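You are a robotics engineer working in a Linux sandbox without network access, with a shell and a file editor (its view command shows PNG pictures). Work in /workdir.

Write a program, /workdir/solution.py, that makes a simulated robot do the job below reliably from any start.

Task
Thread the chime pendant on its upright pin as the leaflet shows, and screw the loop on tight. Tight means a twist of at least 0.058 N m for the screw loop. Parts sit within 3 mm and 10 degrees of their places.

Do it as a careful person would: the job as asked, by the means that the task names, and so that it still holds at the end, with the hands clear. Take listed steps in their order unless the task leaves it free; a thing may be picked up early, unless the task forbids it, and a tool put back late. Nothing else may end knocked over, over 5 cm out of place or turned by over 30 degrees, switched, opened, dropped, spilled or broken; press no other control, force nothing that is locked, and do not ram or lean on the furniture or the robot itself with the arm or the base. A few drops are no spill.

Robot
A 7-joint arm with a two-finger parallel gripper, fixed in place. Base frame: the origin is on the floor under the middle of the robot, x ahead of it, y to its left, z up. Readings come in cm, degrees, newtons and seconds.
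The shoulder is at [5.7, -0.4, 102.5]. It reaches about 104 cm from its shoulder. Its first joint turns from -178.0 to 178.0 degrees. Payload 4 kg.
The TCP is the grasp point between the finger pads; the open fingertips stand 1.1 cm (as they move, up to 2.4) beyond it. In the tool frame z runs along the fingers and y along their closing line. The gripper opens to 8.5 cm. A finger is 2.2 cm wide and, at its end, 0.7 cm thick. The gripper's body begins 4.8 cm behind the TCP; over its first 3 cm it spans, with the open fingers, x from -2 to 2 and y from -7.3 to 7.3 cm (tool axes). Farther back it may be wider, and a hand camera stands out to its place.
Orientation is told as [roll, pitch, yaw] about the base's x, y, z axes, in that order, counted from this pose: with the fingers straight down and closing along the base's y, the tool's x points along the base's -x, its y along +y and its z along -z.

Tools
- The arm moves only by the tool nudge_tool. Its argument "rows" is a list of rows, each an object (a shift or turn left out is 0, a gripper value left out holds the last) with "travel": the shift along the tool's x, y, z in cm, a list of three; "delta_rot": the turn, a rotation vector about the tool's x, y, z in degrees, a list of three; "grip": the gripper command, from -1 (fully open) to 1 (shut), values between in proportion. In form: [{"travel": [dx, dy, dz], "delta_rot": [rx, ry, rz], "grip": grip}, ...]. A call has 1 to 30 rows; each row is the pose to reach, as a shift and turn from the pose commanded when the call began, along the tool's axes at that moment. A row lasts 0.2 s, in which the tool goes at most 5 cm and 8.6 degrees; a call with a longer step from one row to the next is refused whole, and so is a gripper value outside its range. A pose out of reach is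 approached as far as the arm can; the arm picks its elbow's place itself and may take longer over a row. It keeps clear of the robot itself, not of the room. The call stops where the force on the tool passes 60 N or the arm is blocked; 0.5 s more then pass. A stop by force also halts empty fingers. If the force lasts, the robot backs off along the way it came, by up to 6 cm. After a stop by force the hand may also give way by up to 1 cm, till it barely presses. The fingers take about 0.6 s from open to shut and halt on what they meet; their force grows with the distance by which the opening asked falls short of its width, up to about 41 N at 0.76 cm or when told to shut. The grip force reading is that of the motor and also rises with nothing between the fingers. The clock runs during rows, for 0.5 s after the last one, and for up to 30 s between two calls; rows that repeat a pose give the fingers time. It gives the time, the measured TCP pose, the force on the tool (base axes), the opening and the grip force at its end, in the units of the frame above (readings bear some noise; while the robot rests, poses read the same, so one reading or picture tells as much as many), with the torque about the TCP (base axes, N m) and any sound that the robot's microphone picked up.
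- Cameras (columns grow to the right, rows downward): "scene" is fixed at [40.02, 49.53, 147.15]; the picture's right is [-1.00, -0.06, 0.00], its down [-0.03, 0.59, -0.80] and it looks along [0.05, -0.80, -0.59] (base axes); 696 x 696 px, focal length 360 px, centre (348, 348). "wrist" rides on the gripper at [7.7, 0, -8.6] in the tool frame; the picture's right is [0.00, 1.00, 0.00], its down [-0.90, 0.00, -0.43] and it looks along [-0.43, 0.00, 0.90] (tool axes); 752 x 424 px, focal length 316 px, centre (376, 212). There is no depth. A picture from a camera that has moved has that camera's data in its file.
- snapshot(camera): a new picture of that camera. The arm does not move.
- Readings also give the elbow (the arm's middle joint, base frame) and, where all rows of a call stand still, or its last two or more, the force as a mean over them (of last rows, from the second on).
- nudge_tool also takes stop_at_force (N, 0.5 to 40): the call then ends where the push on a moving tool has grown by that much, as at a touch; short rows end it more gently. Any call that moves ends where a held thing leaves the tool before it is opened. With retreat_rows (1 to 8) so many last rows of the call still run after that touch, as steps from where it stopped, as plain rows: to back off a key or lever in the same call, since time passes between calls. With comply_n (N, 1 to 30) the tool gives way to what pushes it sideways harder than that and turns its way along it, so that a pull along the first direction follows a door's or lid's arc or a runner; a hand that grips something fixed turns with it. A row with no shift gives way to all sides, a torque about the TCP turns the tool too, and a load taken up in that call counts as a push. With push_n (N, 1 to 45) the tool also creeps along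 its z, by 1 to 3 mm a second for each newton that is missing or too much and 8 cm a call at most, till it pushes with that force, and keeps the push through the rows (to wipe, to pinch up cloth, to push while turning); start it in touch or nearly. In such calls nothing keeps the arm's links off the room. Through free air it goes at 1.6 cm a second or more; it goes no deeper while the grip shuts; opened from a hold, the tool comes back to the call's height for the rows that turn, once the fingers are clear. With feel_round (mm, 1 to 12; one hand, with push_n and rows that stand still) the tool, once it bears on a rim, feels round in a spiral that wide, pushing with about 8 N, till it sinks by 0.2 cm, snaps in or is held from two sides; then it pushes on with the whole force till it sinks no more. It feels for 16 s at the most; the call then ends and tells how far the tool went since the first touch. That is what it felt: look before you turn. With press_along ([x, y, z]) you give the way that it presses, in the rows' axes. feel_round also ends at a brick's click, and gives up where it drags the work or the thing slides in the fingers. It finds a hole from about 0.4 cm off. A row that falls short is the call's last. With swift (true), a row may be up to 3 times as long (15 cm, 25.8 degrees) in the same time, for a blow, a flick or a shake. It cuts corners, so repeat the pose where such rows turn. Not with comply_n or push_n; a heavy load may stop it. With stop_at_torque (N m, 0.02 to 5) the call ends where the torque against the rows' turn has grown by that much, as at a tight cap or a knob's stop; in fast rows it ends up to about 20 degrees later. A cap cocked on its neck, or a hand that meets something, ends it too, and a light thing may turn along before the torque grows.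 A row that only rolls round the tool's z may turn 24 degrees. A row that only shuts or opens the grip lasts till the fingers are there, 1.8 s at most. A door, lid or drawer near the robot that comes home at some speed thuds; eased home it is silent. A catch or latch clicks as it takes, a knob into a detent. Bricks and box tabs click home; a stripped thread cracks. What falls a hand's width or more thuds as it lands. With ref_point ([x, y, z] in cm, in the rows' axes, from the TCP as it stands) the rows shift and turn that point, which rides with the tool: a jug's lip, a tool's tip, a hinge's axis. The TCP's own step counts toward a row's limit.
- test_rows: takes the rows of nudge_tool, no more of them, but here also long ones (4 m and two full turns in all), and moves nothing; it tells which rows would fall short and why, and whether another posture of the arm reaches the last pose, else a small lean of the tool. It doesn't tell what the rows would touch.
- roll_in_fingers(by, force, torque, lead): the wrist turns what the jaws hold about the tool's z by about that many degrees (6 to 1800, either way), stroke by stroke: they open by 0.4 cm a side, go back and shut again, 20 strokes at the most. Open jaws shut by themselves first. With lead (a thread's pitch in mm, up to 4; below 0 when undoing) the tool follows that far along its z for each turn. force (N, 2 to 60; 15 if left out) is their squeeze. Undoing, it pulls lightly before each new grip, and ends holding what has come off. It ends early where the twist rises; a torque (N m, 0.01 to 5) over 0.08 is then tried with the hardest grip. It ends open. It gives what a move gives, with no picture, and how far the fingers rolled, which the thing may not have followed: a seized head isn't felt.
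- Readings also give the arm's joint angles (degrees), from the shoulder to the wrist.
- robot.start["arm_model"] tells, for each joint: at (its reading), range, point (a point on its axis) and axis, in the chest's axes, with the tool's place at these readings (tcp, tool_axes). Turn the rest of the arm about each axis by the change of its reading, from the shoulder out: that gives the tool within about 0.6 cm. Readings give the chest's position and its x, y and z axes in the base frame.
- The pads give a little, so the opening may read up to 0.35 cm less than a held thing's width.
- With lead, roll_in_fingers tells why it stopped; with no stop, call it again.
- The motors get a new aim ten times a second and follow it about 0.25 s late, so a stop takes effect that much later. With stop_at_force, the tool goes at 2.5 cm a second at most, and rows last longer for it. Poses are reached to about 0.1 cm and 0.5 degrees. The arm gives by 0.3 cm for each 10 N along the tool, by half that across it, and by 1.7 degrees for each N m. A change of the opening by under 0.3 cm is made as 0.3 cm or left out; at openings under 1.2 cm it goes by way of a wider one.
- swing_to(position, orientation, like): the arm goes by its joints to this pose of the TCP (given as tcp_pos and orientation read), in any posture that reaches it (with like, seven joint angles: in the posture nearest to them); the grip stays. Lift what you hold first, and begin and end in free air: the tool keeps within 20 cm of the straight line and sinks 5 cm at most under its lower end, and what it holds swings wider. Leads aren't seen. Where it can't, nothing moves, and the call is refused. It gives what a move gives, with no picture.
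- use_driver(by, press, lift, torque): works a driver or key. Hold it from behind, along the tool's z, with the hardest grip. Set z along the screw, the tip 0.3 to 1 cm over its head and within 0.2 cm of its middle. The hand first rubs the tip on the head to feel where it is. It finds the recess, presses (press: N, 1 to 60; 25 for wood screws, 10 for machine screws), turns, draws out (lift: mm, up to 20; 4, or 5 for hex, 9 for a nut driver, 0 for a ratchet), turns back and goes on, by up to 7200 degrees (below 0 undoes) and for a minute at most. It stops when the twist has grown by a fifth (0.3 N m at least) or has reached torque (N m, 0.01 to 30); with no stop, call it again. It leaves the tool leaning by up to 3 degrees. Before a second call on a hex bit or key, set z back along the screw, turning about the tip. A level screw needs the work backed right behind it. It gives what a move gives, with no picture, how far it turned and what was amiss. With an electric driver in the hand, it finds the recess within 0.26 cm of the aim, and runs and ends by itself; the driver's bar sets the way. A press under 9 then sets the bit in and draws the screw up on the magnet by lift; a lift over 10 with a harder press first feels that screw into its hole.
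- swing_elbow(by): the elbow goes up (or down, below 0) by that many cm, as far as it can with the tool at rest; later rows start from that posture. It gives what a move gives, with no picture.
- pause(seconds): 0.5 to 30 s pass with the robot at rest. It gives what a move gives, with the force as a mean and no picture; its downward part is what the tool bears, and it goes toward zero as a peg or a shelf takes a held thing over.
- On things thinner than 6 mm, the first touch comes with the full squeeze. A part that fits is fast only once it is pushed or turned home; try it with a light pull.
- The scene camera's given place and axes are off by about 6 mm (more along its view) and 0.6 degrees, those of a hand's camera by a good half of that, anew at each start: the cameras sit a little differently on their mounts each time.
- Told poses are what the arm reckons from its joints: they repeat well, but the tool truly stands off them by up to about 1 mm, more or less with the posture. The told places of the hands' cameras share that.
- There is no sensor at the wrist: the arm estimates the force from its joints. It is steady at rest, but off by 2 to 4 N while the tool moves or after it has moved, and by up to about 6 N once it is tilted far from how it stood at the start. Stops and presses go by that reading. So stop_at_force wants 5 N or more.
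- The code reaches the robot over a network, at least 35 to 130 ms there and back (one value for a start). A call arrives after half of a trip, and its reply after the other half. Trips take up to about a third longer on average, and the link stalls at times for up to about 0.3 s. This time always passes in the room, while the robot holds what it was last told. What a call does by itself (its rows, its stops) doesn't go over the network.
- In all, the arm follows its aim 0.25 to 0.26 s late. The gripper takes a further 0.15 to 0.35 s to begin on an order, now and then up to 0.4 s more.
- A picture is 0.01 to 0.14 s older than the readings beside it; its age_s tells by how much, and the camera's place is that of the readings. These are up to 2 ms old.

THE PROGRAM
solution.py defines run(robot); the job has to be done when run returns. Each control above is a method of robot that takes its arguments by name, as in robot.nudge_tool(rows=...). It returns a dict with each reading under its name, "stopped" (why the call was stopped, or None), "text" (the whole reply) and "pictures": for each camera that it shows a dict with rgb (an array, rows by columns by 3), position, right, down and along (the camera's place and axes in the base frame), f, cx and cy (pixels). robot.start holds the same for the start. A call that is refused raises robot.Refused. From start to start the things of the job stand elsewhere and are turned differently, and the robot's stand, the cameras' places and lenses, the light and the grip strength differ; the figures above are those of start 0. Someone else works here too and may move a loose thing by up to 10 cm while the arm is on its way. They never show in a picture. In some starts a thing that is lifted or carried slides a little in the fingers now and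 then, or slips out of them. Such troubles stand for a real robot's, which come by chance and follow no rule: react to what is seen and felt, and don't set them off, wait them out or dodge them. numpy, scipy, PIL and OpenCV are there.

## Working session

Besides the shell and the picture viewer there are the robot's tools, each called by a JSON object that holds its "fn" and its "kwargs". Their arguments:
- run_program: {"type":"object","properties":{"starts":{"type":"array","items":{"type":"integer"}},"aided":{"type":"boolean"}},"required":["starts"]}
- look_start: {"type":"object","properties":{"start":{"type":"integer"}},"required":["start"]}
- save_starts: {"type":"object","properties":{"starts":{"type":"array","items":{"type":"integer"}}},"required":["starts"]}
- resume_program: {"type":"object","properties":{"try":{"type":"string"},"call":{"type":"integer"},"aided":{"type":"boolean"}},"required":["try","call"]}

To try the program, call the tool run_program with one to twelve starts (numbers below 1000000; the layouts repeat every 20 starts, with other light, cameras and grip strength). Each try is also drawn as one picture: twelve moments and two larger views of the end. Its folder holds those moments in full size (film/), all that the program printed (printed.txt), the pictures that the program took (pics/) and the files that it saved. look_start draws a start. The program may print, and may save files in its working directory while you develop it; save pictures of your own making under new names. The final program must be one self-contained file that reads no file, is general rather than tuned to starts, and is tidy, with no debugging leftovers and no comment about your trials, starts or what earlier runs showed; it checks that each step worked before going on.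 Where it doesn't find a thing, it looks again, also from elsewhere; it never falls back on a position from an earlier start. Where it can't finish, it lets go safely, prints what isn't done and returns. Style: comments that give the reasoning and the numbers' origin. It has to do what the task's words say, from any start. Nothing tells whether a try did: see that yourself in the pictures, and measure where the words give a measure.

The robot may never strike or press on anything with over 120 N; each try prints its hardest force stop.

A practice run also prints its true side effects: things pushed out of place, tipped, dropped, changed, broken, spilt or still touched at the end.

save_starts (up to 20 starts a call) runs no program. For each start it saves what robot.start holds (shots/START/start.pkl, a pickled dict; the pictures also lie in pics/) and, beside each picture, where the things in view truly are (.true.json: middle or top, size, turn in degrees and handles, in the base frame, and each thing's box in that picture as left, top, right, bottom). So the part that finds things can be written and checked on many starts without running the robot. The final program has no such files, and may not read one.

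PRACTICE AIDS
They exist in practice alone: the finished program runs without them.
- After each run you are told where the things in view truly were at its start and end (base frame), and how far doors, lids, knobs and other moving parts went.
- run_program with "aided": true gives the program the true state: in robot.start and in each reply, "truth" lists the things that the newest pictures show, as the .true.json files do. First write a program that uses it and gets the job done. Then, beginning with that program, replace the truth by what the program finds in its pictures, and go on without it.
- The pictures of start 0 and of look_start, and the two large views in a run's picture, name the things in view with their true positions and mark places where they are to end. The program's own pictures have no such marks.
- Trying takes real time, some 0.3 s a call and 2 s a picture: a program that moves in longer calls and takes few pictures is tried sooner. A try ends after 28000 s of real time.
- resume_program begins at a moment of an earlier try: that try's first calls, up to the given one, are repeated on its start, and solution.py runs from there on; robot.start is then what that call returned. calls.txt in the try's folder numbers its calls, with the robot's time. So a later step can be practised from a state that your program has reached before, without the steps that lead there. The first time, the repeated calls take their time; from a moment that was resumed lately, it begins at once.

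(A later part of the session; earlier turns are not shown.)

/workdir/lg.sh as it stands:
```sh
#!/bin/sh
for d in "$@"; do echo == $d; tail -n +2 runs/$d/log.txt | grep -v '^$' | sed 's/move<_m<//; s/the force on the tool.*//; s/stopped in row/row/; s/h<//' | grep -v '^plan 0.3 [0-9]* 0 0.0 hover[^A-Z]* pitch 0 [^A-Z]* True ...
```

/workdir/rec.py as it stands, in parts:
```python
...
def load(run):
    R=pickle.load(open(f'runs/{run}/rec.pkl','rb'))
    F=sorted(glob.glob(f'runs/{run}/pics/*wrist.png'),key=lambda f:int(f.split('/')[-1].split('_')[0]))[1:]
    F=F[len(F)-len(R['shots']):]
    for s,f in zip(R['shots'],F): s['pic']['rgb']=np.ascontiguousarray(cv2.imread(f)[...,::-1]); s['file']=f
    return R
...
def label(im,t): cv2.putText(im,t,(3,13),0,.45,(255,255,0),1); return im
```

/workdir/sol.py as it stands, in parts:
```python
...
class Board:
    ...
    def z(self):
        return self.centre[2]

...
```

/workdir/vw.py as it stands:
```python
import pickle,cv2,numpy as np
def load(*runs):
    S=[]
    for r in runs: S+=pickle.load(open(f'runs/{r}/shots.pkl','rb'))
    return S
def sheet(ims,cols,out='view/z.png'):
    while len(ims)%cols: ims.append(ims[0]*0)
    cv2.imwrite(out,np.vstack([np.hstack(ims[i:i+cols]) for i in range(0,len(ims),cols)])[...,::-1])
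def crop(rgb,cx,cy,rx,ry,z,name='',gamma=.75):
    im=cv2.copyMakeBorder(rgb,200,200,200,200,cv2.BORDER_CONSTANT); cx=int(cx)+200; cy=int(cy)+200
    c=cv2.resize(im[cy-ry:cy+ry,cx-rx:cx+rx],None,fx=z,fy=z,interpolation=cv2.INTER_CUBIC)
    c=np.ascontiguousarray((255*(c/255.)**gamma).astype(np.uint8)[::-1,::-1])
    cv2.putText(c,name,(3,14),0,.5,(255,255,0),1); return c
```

{"fn": "run_program", "kwargs": {"starts": [100,101,102,103,104,105,106,107,108,109]}}

```text
start 100: the program ran to its end; ended at 817 s after 445 calls; force stops 0; side effects: none; picture: runs/030_start100/film.png
truly, at the start (base frame, cm): carnelian bead middle [50.0, 3.0, 92.3], turned -90.0 degrees; fluted spacer middle [50.0, -13.0, 92.1], turned -90.0 degrees; pierced dome middle [59.5, 5.0, 92.6], turned -90.0 degrees; chime ball middle [50.0, 13.5, 92.6], turned -90.0 degrees; gilt band middle [59.5, 13.5, 92.3], turned -90.0 degrees; pierced dome middle [59.5, -15.0, 92.6], turned -90.0 degrees; fluted spacer middle [50.0, -18.2, 92.1], turned -90.0 degrees; lapis bead middle [50.0, 8.2, 92.3], turned -90.0 degrees; fluted spacer middle [50.0, -23.5, 92.1], turned -90.0 degrees; carnelian bead middle [61.7, -23.5, 92.3], turned -90.0 degrees; screw loop middle [49.3, -5.0, 93.0], turned -90.0 degrees; pendant pin middle [55.5, -5.0, 96.8], turned -90.0 degrees; bead board middle [55.5, -5.0, 91.4], turned -90.0 degrees; pendant leaflet middle [75.3, -3.1, 102.0], turned -89.0 degrees
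truly, at the end (base frame, cm): fluted spacer middle [55.5, -5.0, 94.3], turned -7.0 degrees; pierced dome middle [55.5, -5.0, 95.3], turned -31.0 degrees; chime ball middle [55.5, -5.0, 95.7], turned -45.0 degrees; gilt band middle [55.5, -5.0, 96.2], turned -42.0 degrees; pierced dome middle [55.6, -5.0, 97.0], turned -7.0 degrees; fluted spacer middle [55.5, -5.0, 100.4], turned -19.0 degrees; turquoise bead middle [55.5, -5.0, 98.8], turned 65.0 degrees; lapis bead middle [55.5, -5.0, 99.7], turned -50.0 degrees; fluted spacer middle [55.6, -5.0, 98.0], turned -1.0 degrees; carnelian bead middle [55.5, -5.0, 101.1], turned -24.0 degrees; screw loop middle [55.5, -5.0, 102.7], turned 107.0 degrees; bead board middle [55.5, -5.0, 91.4], turned -90.0 degrees; pendant leaflet middle [75.3, -3.1, 102.0], turned -89.0 degrees; medium doming die middle [76.0, 22.0, 92.6], turned -90.0 degrees; parts dish middle [75.5, -38.0, 90.9], turned -90.0 degrees; blued steel bar middle [93.6, 5.8, 90.7], turned 89.0 degrees
Step 8, turquoise bead: it moved in the fingers.
The pendant is threaded and its loop is tight.

start 101: the program ran to its end; ended at 693 s after 397 calls; force stops 0; side effects: none; picture: runs/030_start101/film.png
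truly, at the start (base frame, cm): carnelian bead middle [50.0, 8.0, 92.3], turned -90.0 degrees; fluted spacer middle [50.0, -8.0, 92.1], turned -90.0 degrees; pierced dome middle [59.5, 10.0, 92.6], turned -90.0 degrees; chime ball middle [50.0, 18.5, 92.6], turned -90.0 degrees; gilt band middle [59.5, 18.5, 92.3], turned -90.0 degrees; pierced dome middle [59.5, -10.0, 92.6], turned -90.0 degrees; fluted spacer middle [50.0, -13.2, 92.1], turned -90.0 degrees; turquoise bead middle [55.9, -18.5, 92.4], turned -90.0 degrees; lapis bead middle [50.0, 13.2, 92.3], turned -90.0 degrees; fluted spacer middle [50.0, -18.5, 92.1], turned -90.0 degrees; carnelian bead middle [61.7, -18.5, 92.3], turned -90.0 degrees; screw loop middle [49.3, 0.0, 93.0], turned -90.0 degrees; pendant pin middle [55.5, 0.0, 96.8], turned -90.0 degrees; bead board middle [55.5, 0.0, 91.4], turned -90.0 degrees; pendant leaflet middle [74.5, 0.8, 102.0], turned -90.0 degrees
truly, at the end (base frame, cm): carnelian bead middle [55.5, -0.1, 101.1], turned -48.0 degrees; fluted spacer middle [55.5, -0.1, 100.4], turned -24.0 degrees; pierced dome middle [55.5, 0.0, 95.3], turned -32.0 degrees; chime ball middle [55.5, 0.0, 95.7], turned -42.0 degrees; gilt band middle [55.6, 0.0, 96.2], turned -40.0 degrees; pierced dome middle [55.6, 0.0, 97.0], turned -10.0 degrees; fluted spacer middle [55.5, 0.0, 98.0], turned -4.0 degrees; turquoise bead middle [55.5, -0.1, 98.8], turned -7.0 degrees; lapis bead middle [55.5, -0.1, 99.7], turned -44.0 degrees; fluted spacer middle [55.5, -0.1, 94.3], turned 4.0 degrees; screw loop middle [55.5, 0.0, 102.7], turned 102.0 degrees; bead board middle [55.5, 0.0, 91.4], turned -90.0 degrees; pendant leaflet middle [74.5, 0.8, 102.0], turned -90.0 degrees;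 medium doming die middle [76.0, 27.0, 92.6], turned -90.0 degrees; blued steel bar middle [93.6, 10.8, 90.7], turned 89.0 degrees
The pendant is threaded and its loop is tight.

start 102: the program ran to its end; ended at 828 s after 453 calls; force stops 0; side effects: none; picture: runs/030_start102/film.png
truly, at the start (base frame, cm): carnelian bead middle [55.0, 8.0, 92.3], turned -90.0 degrees; pierced dome middle [64.5, 10.0, 92.6], turned -90.0 degrees; chime ball middle [55.0, 18.5, 92.6], turned -90.0 degrees; gilt band middle [64.5, 18.5, 92.3], turned -90.0 degrees; pierced dome middle [64.5, -10.0, 92.6], turned -90.0 degrees; fluted spacer middle [55.0, -13.2, 92.1], turned -90.0 degrees; turquoise bead middle [60.9, -18.5, 92.4], turned -90.0 degrees; lapis bead middle [55.0, 13.2, 92.3], turned -90.0 degrees; fluted spacer middle [55.0, -18.5, 92.1], turned -90.0 degrees; carnelian bead middle [66.7, -18.5, 92.3], turned -90.0 degrees; screw loop middle [54.3, 0.0, 93.0], turned -90.0 degrees; pendant pin middle [60.5, 0.0, 96.8], turned -90.0 degrees; bead board middle [60.5, 0.0, 91.4], turned -90.0 degrees
truly, at the end (base frame, cm): carnelian bead middle [60.5, 0.0, 93.6], turned -31.0 degrees; fluted spacer middle [60.5, 0.0, 94.3], turned -12.0 degrees; pierced dome middle [60.5, 0.0, 95.3], turned -31.0 degrees; chime ball middle [60.5, 0.0, 95.7], turned -33.0 degrees; gilt band middle [60.6, 0.0, 96.2], turned -39.0 degrees; pierced dome middle [60.6, 0.0, 97.0], turned -11.0 degrees; fluted spacer middle [60.5, 0.0, 98.0], turned -1.0 degrees; turquoise bead middle [60.6, 0.0, 98.8], turned -5.0 degrees; lapis bead middle [60.5, 0.0, 99.7], turned 26.0 degrees; fluted spacer middle [60.5, 0.0, 100.4], turned -10.0 degrees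; carnelian bead middle [60.5, 0.0, 101.1], turned 1.0 degrees; screw loop middle [60.5, 0.0, 102.7], turned 119.0 degrees; bead board middle [60.5, 0.0, 91.4], turned -90.0 degrees; pendant leaflet middle [79.5, 1.4, 102.0], turned -90.0 degrees; binding wire spool middle [81.0, -22.5, 92.5], turned -90.0 degrees; medium doming die middle [81.0, 27.0, 92.6], turned -90.0 degrees
Step 9, lapis bead: it moved in the fingers.
The pendant is threaded and its loop is tight.

start 103: the program ran to its end; ended at 711 s after 399 calls; force stops 0; side effects: none; picture: runs/030_start103/film.png
truly, at the start (base frame, cm): fluted spacer middle [60.0, -3.0, 92.1], turned -90.0 degrees; pierced dome middle [69.5, 15.0, 92.6], turned -90.0 degrees; chime ball middle [60.0, 23.5, 92.6], turned -90.0 degrees; gilt band middle [69.5, 23.5, 92.3], turned -90.0 degrees; pierced dome middle [69.5, -5.0, 92.6], turned -90.0 degrees; fluted spacer middle [60.0, -8.2, 92.1], turned -90.0 degrees; turquoise bead middle [65.9, -13.5, 92.4], turned -90.0 degrees; fluted spacer middle [60.0, -13.5, 92.1], turned -90.0 degrees; carnelian bead middle [71.7, -13.5, 92.3], turned -90.0 degrees; screw loop middle [59.3, 5.0, 93.0], turned -90.0 degrees; pendant pin middle [65.5, 5.0, 96.8], turned -90.0 degrees; bead board middle [65.5, 5.0, 91.4], turned -90.0 degrees
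truly, at the end (base frame, cm): fluted spacer middle [65.5, 5.0, 94.3], turned -8.0 degrees; pierced dome middle [65.5, 5.0, 95.3], turned -31.0 degrees; chime ball middle [65.5, 5.0, 95.7], turned -31.0 degrees; gilt band middle [65.6, 5.0, 96.2], turned -36.0 degrees; pierced dome middle [65.5, 5.0, 97.0], turned -20.0 degrees; fluted spacer middle [65.5, 5.0, 98.0], turned -7.0 degrees; turquoise bead middle [65.5, 5.0, 98.8], turned 2.0 degrees; lapis bead middle [65.5, 5.0, 99.7], turned -38.0 degrees; fluted spacer middle [65.5, 5.0, 100.4], turned -5.0 degrees; carnelian bead middle [65.5, 5.0, 101.1], turned -17.0 degrees; screw loop middle [65.5, 5.0, 102.7], turned 51.0 degrees; bead board middle [65.5, 5.0, 91.4], turned -90.0 degrees; pendant leaflet middle [84.5, 5.8, 102.0], turned -90.0 degrees; binding wire spool middle [86.0, -17.5, 92.5], turned -90.0 degrees; medium doming die middle [86.0, 32.0, 92.6], turned -90.0 degrees; hand file middle [93.0, -27.5, 91.1], turned -86.0 degrees
truly, parts that move: spark button slides from 0 (shut) to 5 (open) mm: -0 at the start, -0 to -0 on the way, -0 at the end; gas knob turns from 0 (shut) to 90 (open) degrees: 0 at the start, 0 to 0 on the way, 0 at the end; sweeps drawer slides from 0 (shut) to 260 (open) mm: 0 at the start, 0 to 0 on the way, 0 at the end
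The pendant is threaded and its loop is tight.

start 104: the program ran to its end; ended at 710 s after 386 calls; force stops 0; side effects: none; picture: runs/030_start104/film.png
truly, at the start (base frame, cm): carnelian bead middle [45.0, 13.0, 92.3], turned -90.0 degrees; fluted spacer middle [45.0, -3.0, 92.1], turned -90.0 degrees; pierced dome middle [54.5, 15.0, 92.6], turned -90.0 degrees; chime ball middle [45.0, 23.5, 92.6], turned -90.0 degrees; gilt band middle [54.5, 23.5, 92.3], turned -90.0 degrees; pierced dome middle [54.5, -5.0, 92.6], turned -90.0 degrees; fluted spacer middle [45.0, -8.2, 92.1], turned -90.0 degrees; turquoise bead middle [50.9, -13.5, 92.4], turned -90.0 degrees; lapis bead middle [45.0, 18.2, 92.3], turned -90.0 degrees; fluted spacer middle [45.0, -13.5, 92.1], turned -90.0 degrees; carnelian bead middle [56.7, -13.5, 92.3], turned -90.0 degrees; screw loop middle [44.3, 5.0, 93.0], turned -90.0 degrees; pendant pin middle [50.5, 5.0, 96.8], turned -90.0 degrees; bead board middle [50.5, 5.0, 91.4], turned -90.0 degrees; pendant leaflet middle [69.5, 5.8, 102.0], turned -90.0 degrees; medium doming die middle [71.0, 32.0, 92.6], turned -90.0 degrees
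truly, at the end (base frame, cm): fluted spacer middle [50.5, 4.9, 94.3], turned -7.0 degrees; pierced dome middle [50.6, 5.0, 95.3], turned -31.0 degrees; chime ball middle [50.6, 5.0, 95.7], turned -52.0 degrees; gilt band middle [50.6, 5.0, 96.2], turned -41.0 degrees; pierced dome middle [50.6, 5.0, 97.0], turned -9.0 degrees; fluted spacer middle [50.5, 5.0, 98.0], turned -3.0 degrees; turquoise bead middle [50.6, 5.0, 98.8], turned 3.0 degrees; lapis bead middle [50.6, 4.9, 99.7], turned -46.0 degrees; fluted spacer middle [50.6, 4.9, 100.4], turned -4.0 degrees; carnelian bead middle [50.6, 4.9, 101.1], turned -8.0 degrees; screw loop middle [50.5, 5.0, 102.7], turned 50.0 degrees; bead board middle [50.5, 5.0, 91.4], turned -90.0 degrees; pendant leaflet middle [69.5, 5.8, 102.0], turned -90.0 degrees; binding wire spool middle [71.0, -17.5, 92.5], turned -90.0 degrees; medium doming die middle [71.0, 32.0, 92.6], turned -90.0 degrees; hand file middle [78.0, -27.5, 91.1], turned -86.0 degrees
truly, parts that move: spark button slides from 0 (shut) to 5 (open) mm: -0 at the start, -0 to -0 on the way, -0 at the end; sweeps drawer slides from 0 (shut) to 260 (open) mm: 0 at the start, 0 to 0 on the way, 0 at the end; gas knob turns from 0 (shut) to 90 (open) degrees: 0 at the start, 0 to 0 on the way, 0 at the end
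The pendant is threaded and its loop is tight.

start 105: the program ran to its end; ended at 577 s after 337 calls; force stops 0; side effects: none; picture: runs/030_start105/film.png
truly, at the start (base frame, cm): carnelian bead middle [50.0, 13.0, 92.3], turned -90.0 degrees; fluted spacer middle [50.0, -3.0, 92.1], turned -90.0 degrees; pierced dome middle [59.5, 15.0, 92.6], turned -90.0 degrees; chime ball middle [50.0, 23.5, 92.6], turned -90.0 degrees; gilt band middle [59.5, 23.5, 92.3], turned -90.0 degrees; pierced dome middle [59.5, -5.0, 92.6], turned -90.0 degrees; fluted spacer middle [50.0, -8.2, 92.1], turned -90.0 degrees; turquoise bead middle [55.9, -13.5, 92.4], turned -90.0 degrees; lapis bead middle [50.0, 18.2, 92.3], turned -90.0 degrees; fluted spacer middle [50.0, -13.5, 92.1], turned -90.0 degrees; carnelian bead middle [61.7, -13.5, 92.3], turned -90.0 degrees; screw loop middle [49.3, 5.0, 93.0], turned -90.0 degrees; pendant pin middle [55.5, 5.0, 96.8], turned -90.0 degrees
truly, at the end (base frame, cm): pierced dome middle [55.5, 5.0, 95.3], turned -31.0 degrees; chime ball middle [55.5, 5.0, 95.7], turned -45.0 degrees; gilt band middle [55.6, 5.0, 96.2], turned -37.0 degrees; pierced dome middle [55.6, 5.0, 97.0], turned -10.0 degrees; fluted spacer middle [50.0, -8.2, 92.1], turned -90.0 degrees; turquoise bead middle [55.9, -13.5, 92.4], turned -90.0 degrees; lapis bead middle [50.0, 18.2, 92.3], turned -90.0 degrees; fluted spacer middle [54.1, 4.9, 93.1], turned -79.0 degrees; carnelian bead middle [61.7, -13.5, 92.3], turned -90.0 degrees; screw loop middle [49.3, 5.0, 93.0], turned -90.0 degrees; pendant pin middle [55.5, 5.0, 96.8], turned -90.0 degrees; bead board middle [55.5, 5.0, 91.4], turned -90.0 degrees;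 pendant leaflet middle [74.5, 5.8, 102.0], turned -90.0 degrees; binding wire spool middle [76.0, -17.5, 92.5], turned -90.0 degrees; silver ring middle [74.3, -26.3, 90.6], turned -90.0 degrees; silver ring middle [73.5, -28.7, 90.6], turned -90.0 degrees
Step 7, fluted spacer: it slipped out of the fingers.
Stopped: the fluted spacer lies where the fingers can not take it. Not done: fluted spacer, turquoise bead, lapis bead, fluted spacer, carnelian bead, screw loop

start 106: the program ran to its end; ended at 965 s after 557 calls; force stops 0; side effects: none; picture: runs/030_start106/film.png
truly, at the start (base frame, cm): carnelian bead middle [50.0, 3.0, 92.3], turned -90.0 degrees; fluted spacer middle [50.0, -13.0, 92.1], turned -90.0 degrees; pierced dome middle [59.5, 5.0, 92.6], turned -90.0 degrees; chime ball middle [50.0, 13.5, 92.6], turned -90.0 degrees; gilt band middle [59.5, 13.5, 92.3], turned -90.0 degrees; pierced dome middle [59.5, -15.0, 92.6], turned -90.0 degrees; fluted spacer middle [50.0, -18.2, 92.1], turned -90.0 degrees; turquoise bead middle [55.9, -23.5, 92.4], turned -90.0 degrees; lapis bead middle [50.0, 8.2, 92.3], turned -90.0 degrees; fluted spacer middle [50.0, -23.5, 92.1], turned -90.0 degrees; carnelian bead middle [61.7, -23.5, 92.3], turned -90.0 degrees; screw loop middle [49.3, -5.0, 93.0], turned -90.0 degrees; bead board middle [55.5, -5.0, 91.4], turned -90.0 degrees
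truly, at the end (base frame, cm): carnelian bead middle [55.5, -5.1, 101.1], turned -47.0 degrees; fluted spacer middle [55.5, -5.0, 94.3], turned 5.0 degrees; pierced dome middle [55.5, -5.1, 95.3], turned -31.0 degrees; chime ball middle [55.5, -5.0, 95.7], turned -43.0 degrees; gilt band middle [55.5, -5.1, 96.2], turned -41.0 degrees; pierced dome middle [55.5, -5.0, 97.0], turned -7.0 degrees; fluted spacer middle [55.5, -5.0, 98.0], turned -12.0 degrees; turquoise bead middle [55.5, -5.0, 98.8], turned -5.0 degrees; lapis bead middle [55.5, -5.1, 99.7], turned 171.0 degrees; fluted spacer middle [55.5, -5.1, 100.4], turned -12.0 degrees; carnelian bead middle [55.5, -5.0, 93.6], turned 3.0 degrees; screw loop middle [55.5, -5.0, 102.7], turned 100.0 degrees; bead board middle [55.5, -5.0, 91.4], turned -90.0 degrees; pendant leaflet middle [74.5, -4.2, 102.0], turned -90.0 degrees; binding wire spool middle [76.0, -27.5, 92.5], turned -90.0 degrees; hand file middle [83.0, -37.5, 91.1], turned -86.0 degrees
truly, parts that move: spark button slides from 0 (shut) to 5 (open) mm: -0 at the start, -0 to -0 on the way, -0 at the end; gas knob turns from 0 (shut) to 90 (open) degrees: 0 at the start, 0 to 0 on the way, 0 at the end
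Step 9, lapis bead: it moved in the fingers.
Step 9, lapis bead: it moved in the fingers.
Step 9, lapis bead: it is not where it was.
Step 9, lapis bead: it moved in the fingers.
The pendant is threaded and its loop is tight.

start 107: the program ran to its end; ended at 716 s after 395 calls; force stops 0; side effects: none; picture: runs/030_start107/film.png
truly, at the start (base frame, cm): carnelian bead middle [45.0, -2.0, 92.3], turned -90.0 degrees; fluted spacer middle [45.0, -18.0, 92.1], turned -90.0 degrees; pierced dome middle [54.5, 0.0, 92.6], turned -90.0 degrees; chime ball middle [45.0, 8.5, 92.6], turned -90.0 degrees; gilt band middle [54.5, 8.5, 92.3], turned -90.0 degrees; pierced dome middle [54.5, -20.0, 92.6], turned -90.0 degrees; fluted spacer middle [45.0, -23.2, 92.1], turned -90.0 degrees; turquoise bead middle [50.9, -28.5, 92.4], turned -90.0 degrees; lapis bead middle [45.0, 3.2, 92.3], turned -90.0 degrees; fluted spacer middle [45.0, -28.5, 92.1], turned -90.0 degrees; carnelian bead middle [56.7, -28.5, 92.3], turned -90.0 degrees; screw loop middle [44.3, -10.0, 93.0], turned -90.0 degrees; pendant pin middle [50.5, -10.0, 96.8], turned -90.0 degrees; bead board middle [50.5, -10.0, 91.4], turned -90.0 degrees
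truly, at the end (base frame, cm): fluted spacer middle [50.5, -10.0, 94.3], turned -7.0 degrees; pierced dome middle [50.5, -10.0, 95.3], turned -34.0 degrees; chime ball middle [50.5, -10.1, 95.7], turned -46.0 degrees; gilt band middle [50.5, -10.0, 96.2], turned -43.0 degrees; pierced dome middle [50.5, -10.0, 97.0], turned -11.0 degrees; fluted spacer middle [50.5, -10.0, 98.0], turned -11.0 degrees; turquoise bead middle [50.5, -10.0, 98.8], turned -5.0 degrees; lapis bead middle [50.5, -10.0, 99.7], turned -45.0 degrees; fluted spacer middle [50.5, -10.0, 100.4], turned -7.0 degrees; carnelian bead middle [50.5, -10.0, 101.1], turned -15.0 degrees; screw loop middle [50.5, -10.0, 102.7], turned 102.0 degrees; pendant pin middle [50.5, -10.0, 96.8], turned -91.0 degrees; bead board middle [50.5, -10.0, 91.4], turned -90.0 degrees; pendant leaflet middle [69.5, -9.2, 102.0], turned -90.0 degrees; binding wire spool middle [71.0, -32.5, 92.5], turned -90.0 degrees; hand file middle [78.0, -42.5, 91.1], turned -86.0 degrees
truly, parts that move: spark button slides from 0 (shut) to 5 (open) mm: -0 at the start, -0 to -0 on the way, -0 at the end; gas knob turns from 0 (shut) to 90 (open) degrees: 0 at the start, 0 to 0 on the way, 0 at the end; sweeps drawer slides from 0 (shut) to 260 (open) mm: 0 at the start, 0 to 0 on the way, 0 at the end
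The pendant is threaded and its loop is tight.

start 108: the program ran to its end; ended at 822 s after 468 calls; force stops 0; side effects: none; picture: runs/030_start108/film.png
truly, at the start (base frame, cm): carnelian bead middle [45.0, 3.0, 92.3], turned -90.0 degrees; fluted spacer middle [45.0, -13.0, 92.1], turned -90.0 degrees; pierced dome middle [54.5, 5.0, 92.6], turned -90.0 degrees; chime ball middle [45.0, 13.5, 92.6], turned -90.0 degrees; gilt band middle [54.5, 13.5, 92.3], turned -90.0 degrees; pierced dome middle [54.5, -15.0, 92.6], turned -90.0 degrees; fluted spacer middle [45.0, -18.2, 92.1], turned -90.0 degrees; turquoise bead middle [50.9, -23.5, 92.4], turned -90.0 degrees; lapis bead middle [45.0, 8.2, 92.3], turned -90.0 degrees; fluted spacer middle [45.0, -23.5, 92.1], turned -90.0 degrees; carnelian bead middle [56.7, -23.5, 92.3], turned -90.0 degrees; screw loop middle [44.3, -5.0, 93.0], turned -90.0 degrees; pendant pin middle [50.5, -5.0, 96.8], turned -90.0 degrees; bead board middle [50.5, -5.0, 91.4], turned -90.0 degrees
truly, at the end (base frame, cm): fluted spacer middle [50.5, -5.0, 94.3], turned -8.0 degrees; pierced dome middle [50.5, -5.0, 95.3], turned 105.0 degrees; chime ball middle [50.5, -5.1, 95.7], turned -43.0 degrees; gilt band middle [50.5, -5.0, 96.2], turned -43.0 degrees; pierced dome middle [50.5, -5.1, 97.0], turned -14.0 degrees; fluted spacer middle [50.5, -5.1, 100.4], turned -14.0 degrees; turquoise bead middle [50.5, -5.1, 98.8], turned -4.0 degrees; lapis bead middle [50.5, -5.1, 99.7], turned -50.0 degrees; fluted spacer middle [50.5, -5.1, 98.0], turned 1.0 degrees; carnelian bead middle [50.5, -5.1, 101.1], turned -18.0 degrees; screw loop middle [50.5, -5.0, 102.7], turned 93.0 degrees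; bead board middle [50.5, -5.0, 91.4], turned -90.0 degrees; pendant leaflet middle [69.5, -4.2, 102.0], turned -90.0 degrees; medium doming die middle [71.0, 22.0, 92.6], turned -90.0 degrees; chain-nose pliers handle middle [88.6, 0.5, 90.4], turned to 0.0 degrees (shut 0.0, open 28.0); blued steel bar middle [88.6, 5.9, 90.7], turned 89.0 degrees
truly, parts that move: chain-nose pliers handle turns from 0 (shut) to 28 (open) degrees: 0 at the start, 0 to 0 on the way, 0 at the end
Step 3, pierced dome (cup): it moved in the fingers.
Step 3, pierced dome (cup): it has to be set down for a better grip.
The pendant is threaded and its loop is tight.

start 109: the program ran to its end; ended at 787 s after 410 calls; force stops 0; side effects: none; picture: runs/030_start109/film.png
truly, at the start (base frame, cm): fluted spacer middle [55.0, -18.0, 92.1], turned -90.0 degrees; pierced dome middle [64.5, 0.0, 92.6], turned -90.0 degrees; chime ball middle [55.0, 8.5, 92.6], turned -90.0 degrees; gilt band middle [64.5, 8.5, 92.3], turned -90.0 degrees; pierced dome middle [64.5, -20.0, 92.6], turned -90.0 degrees; fluted spacer middle [55.0, -23.2, 92.1], turned -90.0 degrees; turquoise bead middle [60.9, -28.5, 92.4], turned -90.0 degrees; fluted spacer middle [55.0, -28.5, 92.1], turned -90.0 degrees; carnelian bead middle [66.7, -28.5, 92.3], turned -90.0 degrees; screw loop middle [54.3, -10.0, 93.0], turned -90.0 degrees; pendant pin middle [60.5, -10.0, 96.8], turned -90.0 degrees; bead board middle [60.5, -10.0, 91.4], turned -90.0 degrees
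truly, at the end (base frame, cm): fluted spacer middle [60.5, -10.0, 98.0], turned -13.0 degrees; pierced dome middle [60.6, -10.0, 95.3], turned -31.0 degrees; chime ball middle [60.5, -10.0, 95.7], turned -45.0 degrees; gilt band middle [60.6, -10.0, 96.2], turned -39.0 degrees; pierced dome middle [60.6, -10.0, 97.0], turned -12.0 degrees; fluted spacer middle [60.6, -10.0, 100.4], turned -20.0 degrees; turquoise bead middle [60.6, -10.0, 98.8], turned -8.0 degrees; lapis bead middle [60.6, -10.0, 99.7], turned -47.0 degrees; fluted spacer middle [60.5, -10.0, 94.3], turned 1.0 degrees; carnelian bead middle [60.6, -10.0, 101.1], turned -24.0 degrees; screw loop middle [60.5, -10.0, 102.7], turned 22.0 degrees; bead board middle [60.5, -10.0, 91.4], turned -90.0 degrees; pendant leaflet middle [79.5, -9.2, 102.0], turned -90.0 degrees; binding wire spool middle [81.0, -32.5, 92.5], turned -90.0 degrees; medium doming die middle [81.0, 17.0, 92.6], turned -90.0 degrees; silver ring middle [79.3, -41.3, 90.6], turned -90.0 degrees
truly, parts that move: chain-nose pliers handle turns from 0 (shut) to 28 (open) degrees: 0 at the start, 0 to 0 on the way, 0 at the end
The pendant is threaded and its loop is tight.
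```

```bash
cd /workdir; ./lg.sh 030_start105 | tail -12; ./lg.sh 030_start106 | grep -v '^seat' | tail -22| cut -c1-200; ls runs/030_start105 runs/030_start105/pics | tail -30
```

```text
== 030_start105
plan 0.3 20 0 0.0 0.0 hover rnelian bead [0.02 0.  ] 1.76 grip [0.01 0.   2.07] 1.57 1.28 20 slide 0.00 pitch 0 tip [-0.01 -0.04  0.  ] 1.18 slide 0.00 slide -0.04 seat [0.  0.  0.1] 0 1.49 True
plan 0.3 20 0 0.0 0.0 hover luted spacer [-0.01  0.02] 1.82 grip [0.01 0.01 2.18] 1.61 1.41 21 slide -0.04 pitch 0 tip [ 0.   -0.05  0.  ] 1.21 slide -0.02 slide -0.02 seat [0.   0.   0.14] 0 1.28 True
plan 0.3 20 0 0.0 0.0 hover d dome (cup) [-0.02 -0.01] 1.55 grip [0.   0.01 2.42] 1.14 4.06 21 slide 0.06 pitch 0 tip [-0.03 -0.03  0.  ] 1.37 slide 0.06 slide 0.00 seat [ 0.02 -0.03  0.  ] 2 1.8 True
plan 0.3 20 0 0.0 0.0 hover chime ball [-0.01  0.02] 1.7 hole 0.82 3 [-0.03 -0.05  1.  ] grip [0.   0.12 2.09] 1.11 1.57 22 slide 0.00 pitch 0 tip [-0.01 -0.05  0.  ] 1.19 slide 0.00 slide 0.00 seat [0.   0.   0.19] 0 1.5 True
plan 0.3 20 0 0.0 0.0 hover gilt band [-0.02  0.01] 2.43 grip [0.04 0.05 1.83] 2.24 4.51 20 slide 0.00 pitch 0 tip [ 0.01 -0.01  0.  ] 0.99 slide 0.00 below [-0.01 -0.01 -6.88] 1.7 slide 0.00 seat [ 0.03 -0.02  0.  ] 1 2.42 True
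plan 0.3 20 0 0.0 0.0 hover d dome (cap) [-0.    0.02] 1.57 grip [0.06 0.01 1.6 ] 1.1 4.06 21 slide 0.00 pitch 0 tip [-0.02 -0.04  0.  ] 1.23 slide 0.00 below [ 0.04  0.13 -6.32] 2.43 slide 0.00 seat [ 0.04 -0.07  0.  ] 3 1.38 True
plan 0.3 17 0 0.0 0.0 hover luted spacer [ 0.01 -0.  ] 1.82 grip [0.01 0.03 2.19] 1.63 1.41 21   stop 200 travel<approaccarry<thread<add [55.51, -0.13, 106.32] [2.4, -0.9, -0.6] 0.16 row 4: the held thing left the tool; the commande
MISHAP 200 it slipped out of the fingers
found fluted spacer [54.02  4.89 93.07] 0 [0. 0. 1.] 0.82
found fluted spacer [61.54 23.48 91.37] 0 [0. 0. 1.] 0.99
found fluted spacer [54.03  4.87 93.07] 0 [0. 0. 1.] 1.31
plan 0.3 20 0 0.0 0.0 hover lapis bead [-0.01  0.  ] 1.8 grip [0.12 0.   2.03] 1.36 1.29 19 slide -0.02 pitch 0 tip [-0.   -0.08  0.  ] 1.12 slide -0.02 slide -0.70 
MISHAP 242 it moved in the fingers
found lapis bead [55.43  7.93 91.55] 0 [0. 0. 1.] 1.72
plan 0.3 20 0 0.0 0.0 hover lapis bead [-0.01 -0.06] 1.79 grip [-0.05 -0.01  2.12] 1.41 1.29 18 slide -0.02 pitch 0 tip [ 0.   -0.05  0.  ] 1.14 slide 0.00 slide -0.76 
MISHAP 283 it moved in the fingers
found lapis bead [55.47  7.89 91.55] 0 [0. 0. 1.] 1.7
plan 0.3 20 0 0.0 0.0 hover lapis bead [-0.49  0.16] 0.16 
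MISHAP 308 it is not where it was
found lapis bead [56.5   1.91 91.55] 0 [0. 0. 1.] 1.69
plan 0.3 20 0 0.0 0.0 hover lapis bead [-0.   -0.01] 1.8 grip [0.03 0.01 2.08] 1.35 1.29 19 slide -0.02 pitch 0 tip [ 0.01 -0.04  0.  ] 1.11 slide -0.02 slide -0.66 
MISHAP 353 it moved in the fingers
found lapis bead [55.42  7.87 91.55] 0 [0. 0. 1.] 1.73
plan 0.3 20 0 0.0 0.0 hover lapis bead [-0.03 -0.02] 1.79 grip [-0.04 -0.01  2.13] 1.34 1.29 19 slide -0.02 pitch 0 tip [-0.   -0.03  0.  ] 1.17 slide -0.02 slide -0.02 seat [ 0.    0.   -0.04] 0 1.32
plan 0.3 20 0 0.0 0.0 hover luted spacer [-0.03  0.02] 1.71 grip [-0.02  0.01  2.17] 1.63 1.4 19 slide -0.02 pitch 0 tip [-0.01 -0.06  0.  ] 1.08 slide 0.00 slide -0.02 seat [ 0.    0.   -0.28] 0 1.16
plan 0.3 20 0 0.0 0.0 hover rnelian bead [-0.01 -0.01] 1.77 grip [-0.03 -0.    2.08] 1.27 1.29 18 slide 0.00 pitch 0 tip [-0.02 -0.07  0.  ] 1.14 slide 0.00 slide 0.00 seat [ 0.    0.   -0.11] 0 1.37 
plan 0.25 150 0 0.0 0.0 hover screw loop [-0.07  0.04] 1.36 grip [-0.07 -0.    1.51] 1.36 1.29 17 slide 0.00 pitch 0 tip [-0.03 -0.06  0.  ] 1.37 slide 0.00 
roll [-0.05  0.09  0.3 ] [1.0, -0.1, 84.5] False 735.5 
roll [-0.09  0.21  0.22] [-0.4, 0.8, 84.2] False 793.8 
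roll [-0.06  0.19  0.13] [0.4, 0.2, 83.8] False 853.5   stop 479 screw<add [55.5, -5.21, 104.28] [2.7, -0.7, 0.4] 1.99 the twist at the wrist rose to the torque asked for
roll [ 0.03 -0.07  0.11] [0.5, 0.3, 110.1] True 868.7 
eye (array([ 0.02, -0.01, -0.17]), np.float64(6.26477660568474), np.float64(1.22867086898819))
twist 0.128 0.32 0; twist -0.035 0.32 0; twist -0.012 0.32 0; twist 0.095 0.32 0; twist 0.145 0.32 0; twist 0.143 0.35 0; 
344_wrist.json
344_wrist.png
346_wrist.json
346_wrist.png
348_wrist.json
348_wrist.png
350_wrist.json
350_wrist.png
353_wrist.json
353_wrist.png
355_wrist.json
355_wrist.png
357_wrist.json
357_wrist.png
359_wrist.json
359_wrist.png
361_wrist.json
361_wrist.png
363_wrist.json
363_wrist.png
365_wrist.json
365_wrist.png
371_wrist.json
371_wrist.png
373_wrist.json
373_wrist.png
375_wrist.json
375_wrist.png
377_wrist.json
377_wrist.png
```

View /workdir/runs/030_start105/film.png

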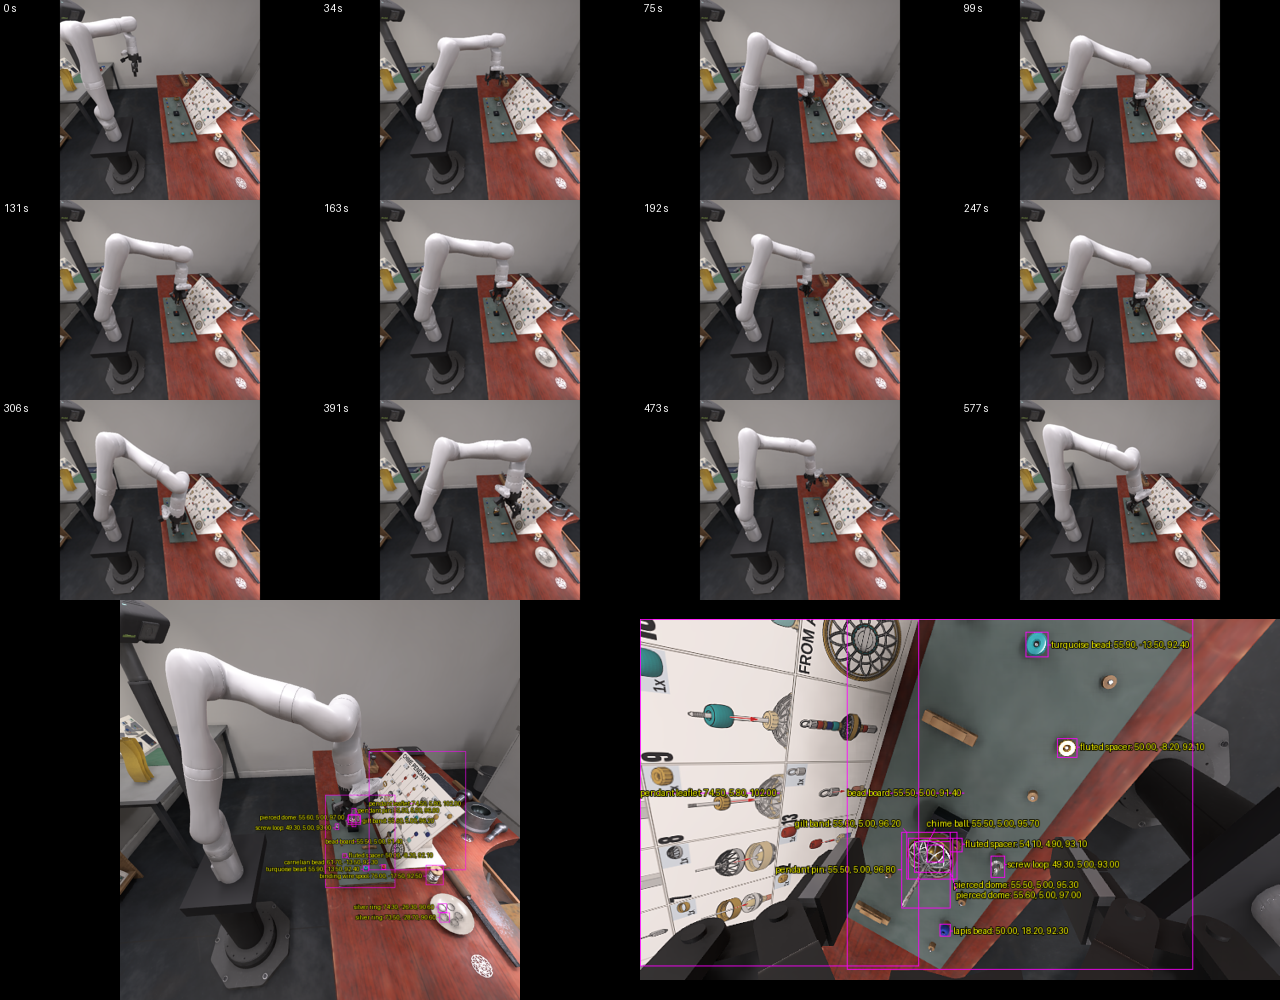

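```bash
cd /workdir; for s in 100 102 108; do ./lg.sh 030_start$s | grep -B1 MISHAP | cut -c1-200; done; cat rec.py; python - <<'E'
import pickle
r=pickle.load(open('/workdir/runs/030_start106/rec.pkl','rb'))
for s in r['shots']:
    if s['step']==8 and ('pick' in s['name'] or 'thread' in s['name']): print(s['call'],s['name'][:40],s['last']['tcp_pos'],s['last']['width'],s['last']['grip_force'])
E
```

```text
plan 0.3 20 0 0.0 0.0 hover rquoise bead [-0.01 -0.02] 1.68 grip [-0.03  0.02  2.06] 1.05 1.48 18 slide 0.12 
MISHAP 218 it moved in the fingers
plan 0.3 20 0 0.0 0.0 hover lapis bead [0.01 0.  ] 1.78 grip [0.01 0.04 2.13] 1.39 1.29 20 slide 0.00 pitch 0 tip [ 0.03 -0.04  0.  ] 1.12 slide 0.00 slide -0.76 
MISHAP 245 it moved in the fingers
plan 0.3 20 0 0.0 0.0 hover d dome (cup) [-0.05 -0.05] 1.54 grip [ 0.02 -0.05  2.42] 1.36 4.1 17 slide -0.14 
MISHAP 87 it moved in the fingers
--
plan 0.3 290 -8 -0.0 0.0 hover d dome (cup) [-0.03  0.01] 1.81 grip [-0.04  0.03  2.39] 1.42 4.13 18 
MISHAP 124 it has to be set down for a better grip
import pickle,glob,cv2,numpy as np
from vw import sheet
np.set_printoptions(suppress=True,linewidth=220,precision=2)
def load(run):
    R=pickle.load(open(f'runs/{run}/rec.pkl','rb'))
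    F=sorted(glob.glob(f'runs/{run}/pics/*wrist.png'),key=lambda f:int(f.split('/')[-1].split('_')[0]))[1:]
    F=F[len(F)-len(R['shots']):]
    for s,f in zip(R['shots'],F): s['pic']['rgb']=np.ascontiguousarray(cv2.imread(f)[...,::-1]); s['file']=f
    return R
def truth_pin(R):
    for s in R['shots']:
        for t in s['truth'] or []:
            if t['name']=='bead board': return np.array(t['centre'][:2])
def face(v,P,half,n=300,gamma=.7):
    d=(P-v.eye)/np.linalg.norm(P-v.eye); a=v.rot[:,0]-d*(d@v.rot[:,0]) if abs(d[2])>.985 else np.cross([0,0,1],d); a=-a/np.linalg.norm(a); b=np.cross(d,a)
    g=(np.arange(n)+.5)/n*2*half-half; Q=P+g[None,:,None]*a+g[:,None,None]*b
    uv=v.pixel(Q).astype(np.float32); im=cv2.remap(v.rgb,uv[...,0],uv[...,1],cv2.INTER_CUBIC)
    im=(255*np.clip(im/max(np.percentile(im,99.5),1),0,1)**gamma).astype(np.uint8)
    def to(px):
        X=v.ray(px); X=v.eye+X*(((P-v.eye)@d)/(X@d))[...,None]-P
        return (np.stack([X@a,X@b],-1)+half)/(2*half)*n-.5
    return np.ascontiguousarray(im),to
def dots(im,uv,col=(0,255,0),r=1):
    for p in uv: cv2.circle(im,tuple(int(round(x*16)) for x in p),r*16,col,-1,cv2.LINE_AA,4)
def label(im,t): cv2.putText(im,t,(3,13),0,.45,(255,255,0),1); return im
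226 picture<view<pick<add [49.98, 8.09, 97.84] 2.45 0.0
230 picture<view<pick<add [50.04, 8.17, 94.3] 1.29 18.9
237 picture<view<thread<add [55.45, -5.07, 106.16] 1.29 19.1
240 picture<view<thread<add [55.52, -4.97, 104.15] 1.29 18.1
267 picture<view<pick<add [55.42, 7.92, 97.13] 2.52 0.0
271 picture<view<pick<add [55.44, 7.84, 93.69] 1.29 18.1
278 picture<view<thread<add [55.51, -5.04, 106.25] 1.29 17.8
281 picture<view<thread<add [55.42, -5.11, 104.25] 1.29 18.2
308 picture<view<pick<add [55.47, 7.91, 97.16] 2.48 0.0
335 picture<view<pick<add [56.55, 1.96, 97.2] 2.45 0.0
339 picture<view<pick<add [56.54, 1.9, 93.65] 1.29 18.9
346 picture<view<thread<add [55.52, -5.07, 106.13] 1.29 19.2
351 picture<view<thread<add [55.48, -5.1, 104.23] 1.29 18.9
378 picture<view<pick<add [55.4, 7.91, 97.15] 2.48 0.0
382 picture<view<pick<add [55.37, 7.84, 93.69] 1.29 19.3
389 picture<view<thread<add [55.49, -5.06, 106.32] 1.29 19.5
392 picture<view<thread<add [55.46, -5.12, 104.25] 1.29 19.6
```

```bash
cd /workdir; cat vw.py | head -20; cat > u16.py <<'E'
from rec import *
import sys
def crop(s):
    im=s['pic']['rgb'][205:275,340:415]; im=cv2.resize(im,None,fx=4,fy=4,interpolation=cv2.INTER_CUBIC)
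    im=(255*np.clip(im/np.percentile(im,99.5),0,1)**.7).astype(np.uint8)
    return label(np.ascontiguousarray(im),str(s['call']))
ims=[]
for run,calls in (('030_start106',(230,237,240,392)),('030_start102',None),('030_start100',None)):
    R=load(run)
    if calls is None:
        c=245 if '102' in run else 218
        S=[s for s in R['shots'] if s['call']<=c][-3:]; S.append(S[-1])
    else: S=[s for s in R['shots'] if s['call'] in calls]
    ims+=[crop(s) for s in S]
cv2.imwrite('view/z.png',np.vstack([np.hstack(ims[i:i+4]) for i in range(0,len(ims),4)])[...,::-1])
E
python u16.py
```

```text
import pickle,cv2,numpy as np
def load(*runs):
    S=[]
    for r in runs: S+=pickle.load(open(f'runs/{r}/shots.pkl','rb'))
    return S
def sheet(ims,cols,out='view/z.png'):
    while len(ims)%cols: ims.append(ims[0]*0)
    cv2.imwrite(out,np.vstack([np.hstack(ims[i:i+cols]) for i in range(0,len(ims),cols)])[...,::-1])
def crop(rgb,cx,cy,rx,ry,z,name='',gamma=.75):
    im=cv2.copyMakeBorder(rgb,200,200,200,200,cv2.BORDER_CONSTANT); cx=int(cx)+200; cy=int(cy)+200
    c=cv2.resize(im[cy-ry:cy+ry,cx-rx:cx+rx],None,fx=z,fy=z,interpolation=cv2.INTER_CUBIC)
    c=np.ascontiguousarray((255*(c/255.)**gamma).astype(np.uint8)[::-1,::-1])
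    cv2.putText(c,name,(3,14),0,.5,(255,255,0),1); return c
```

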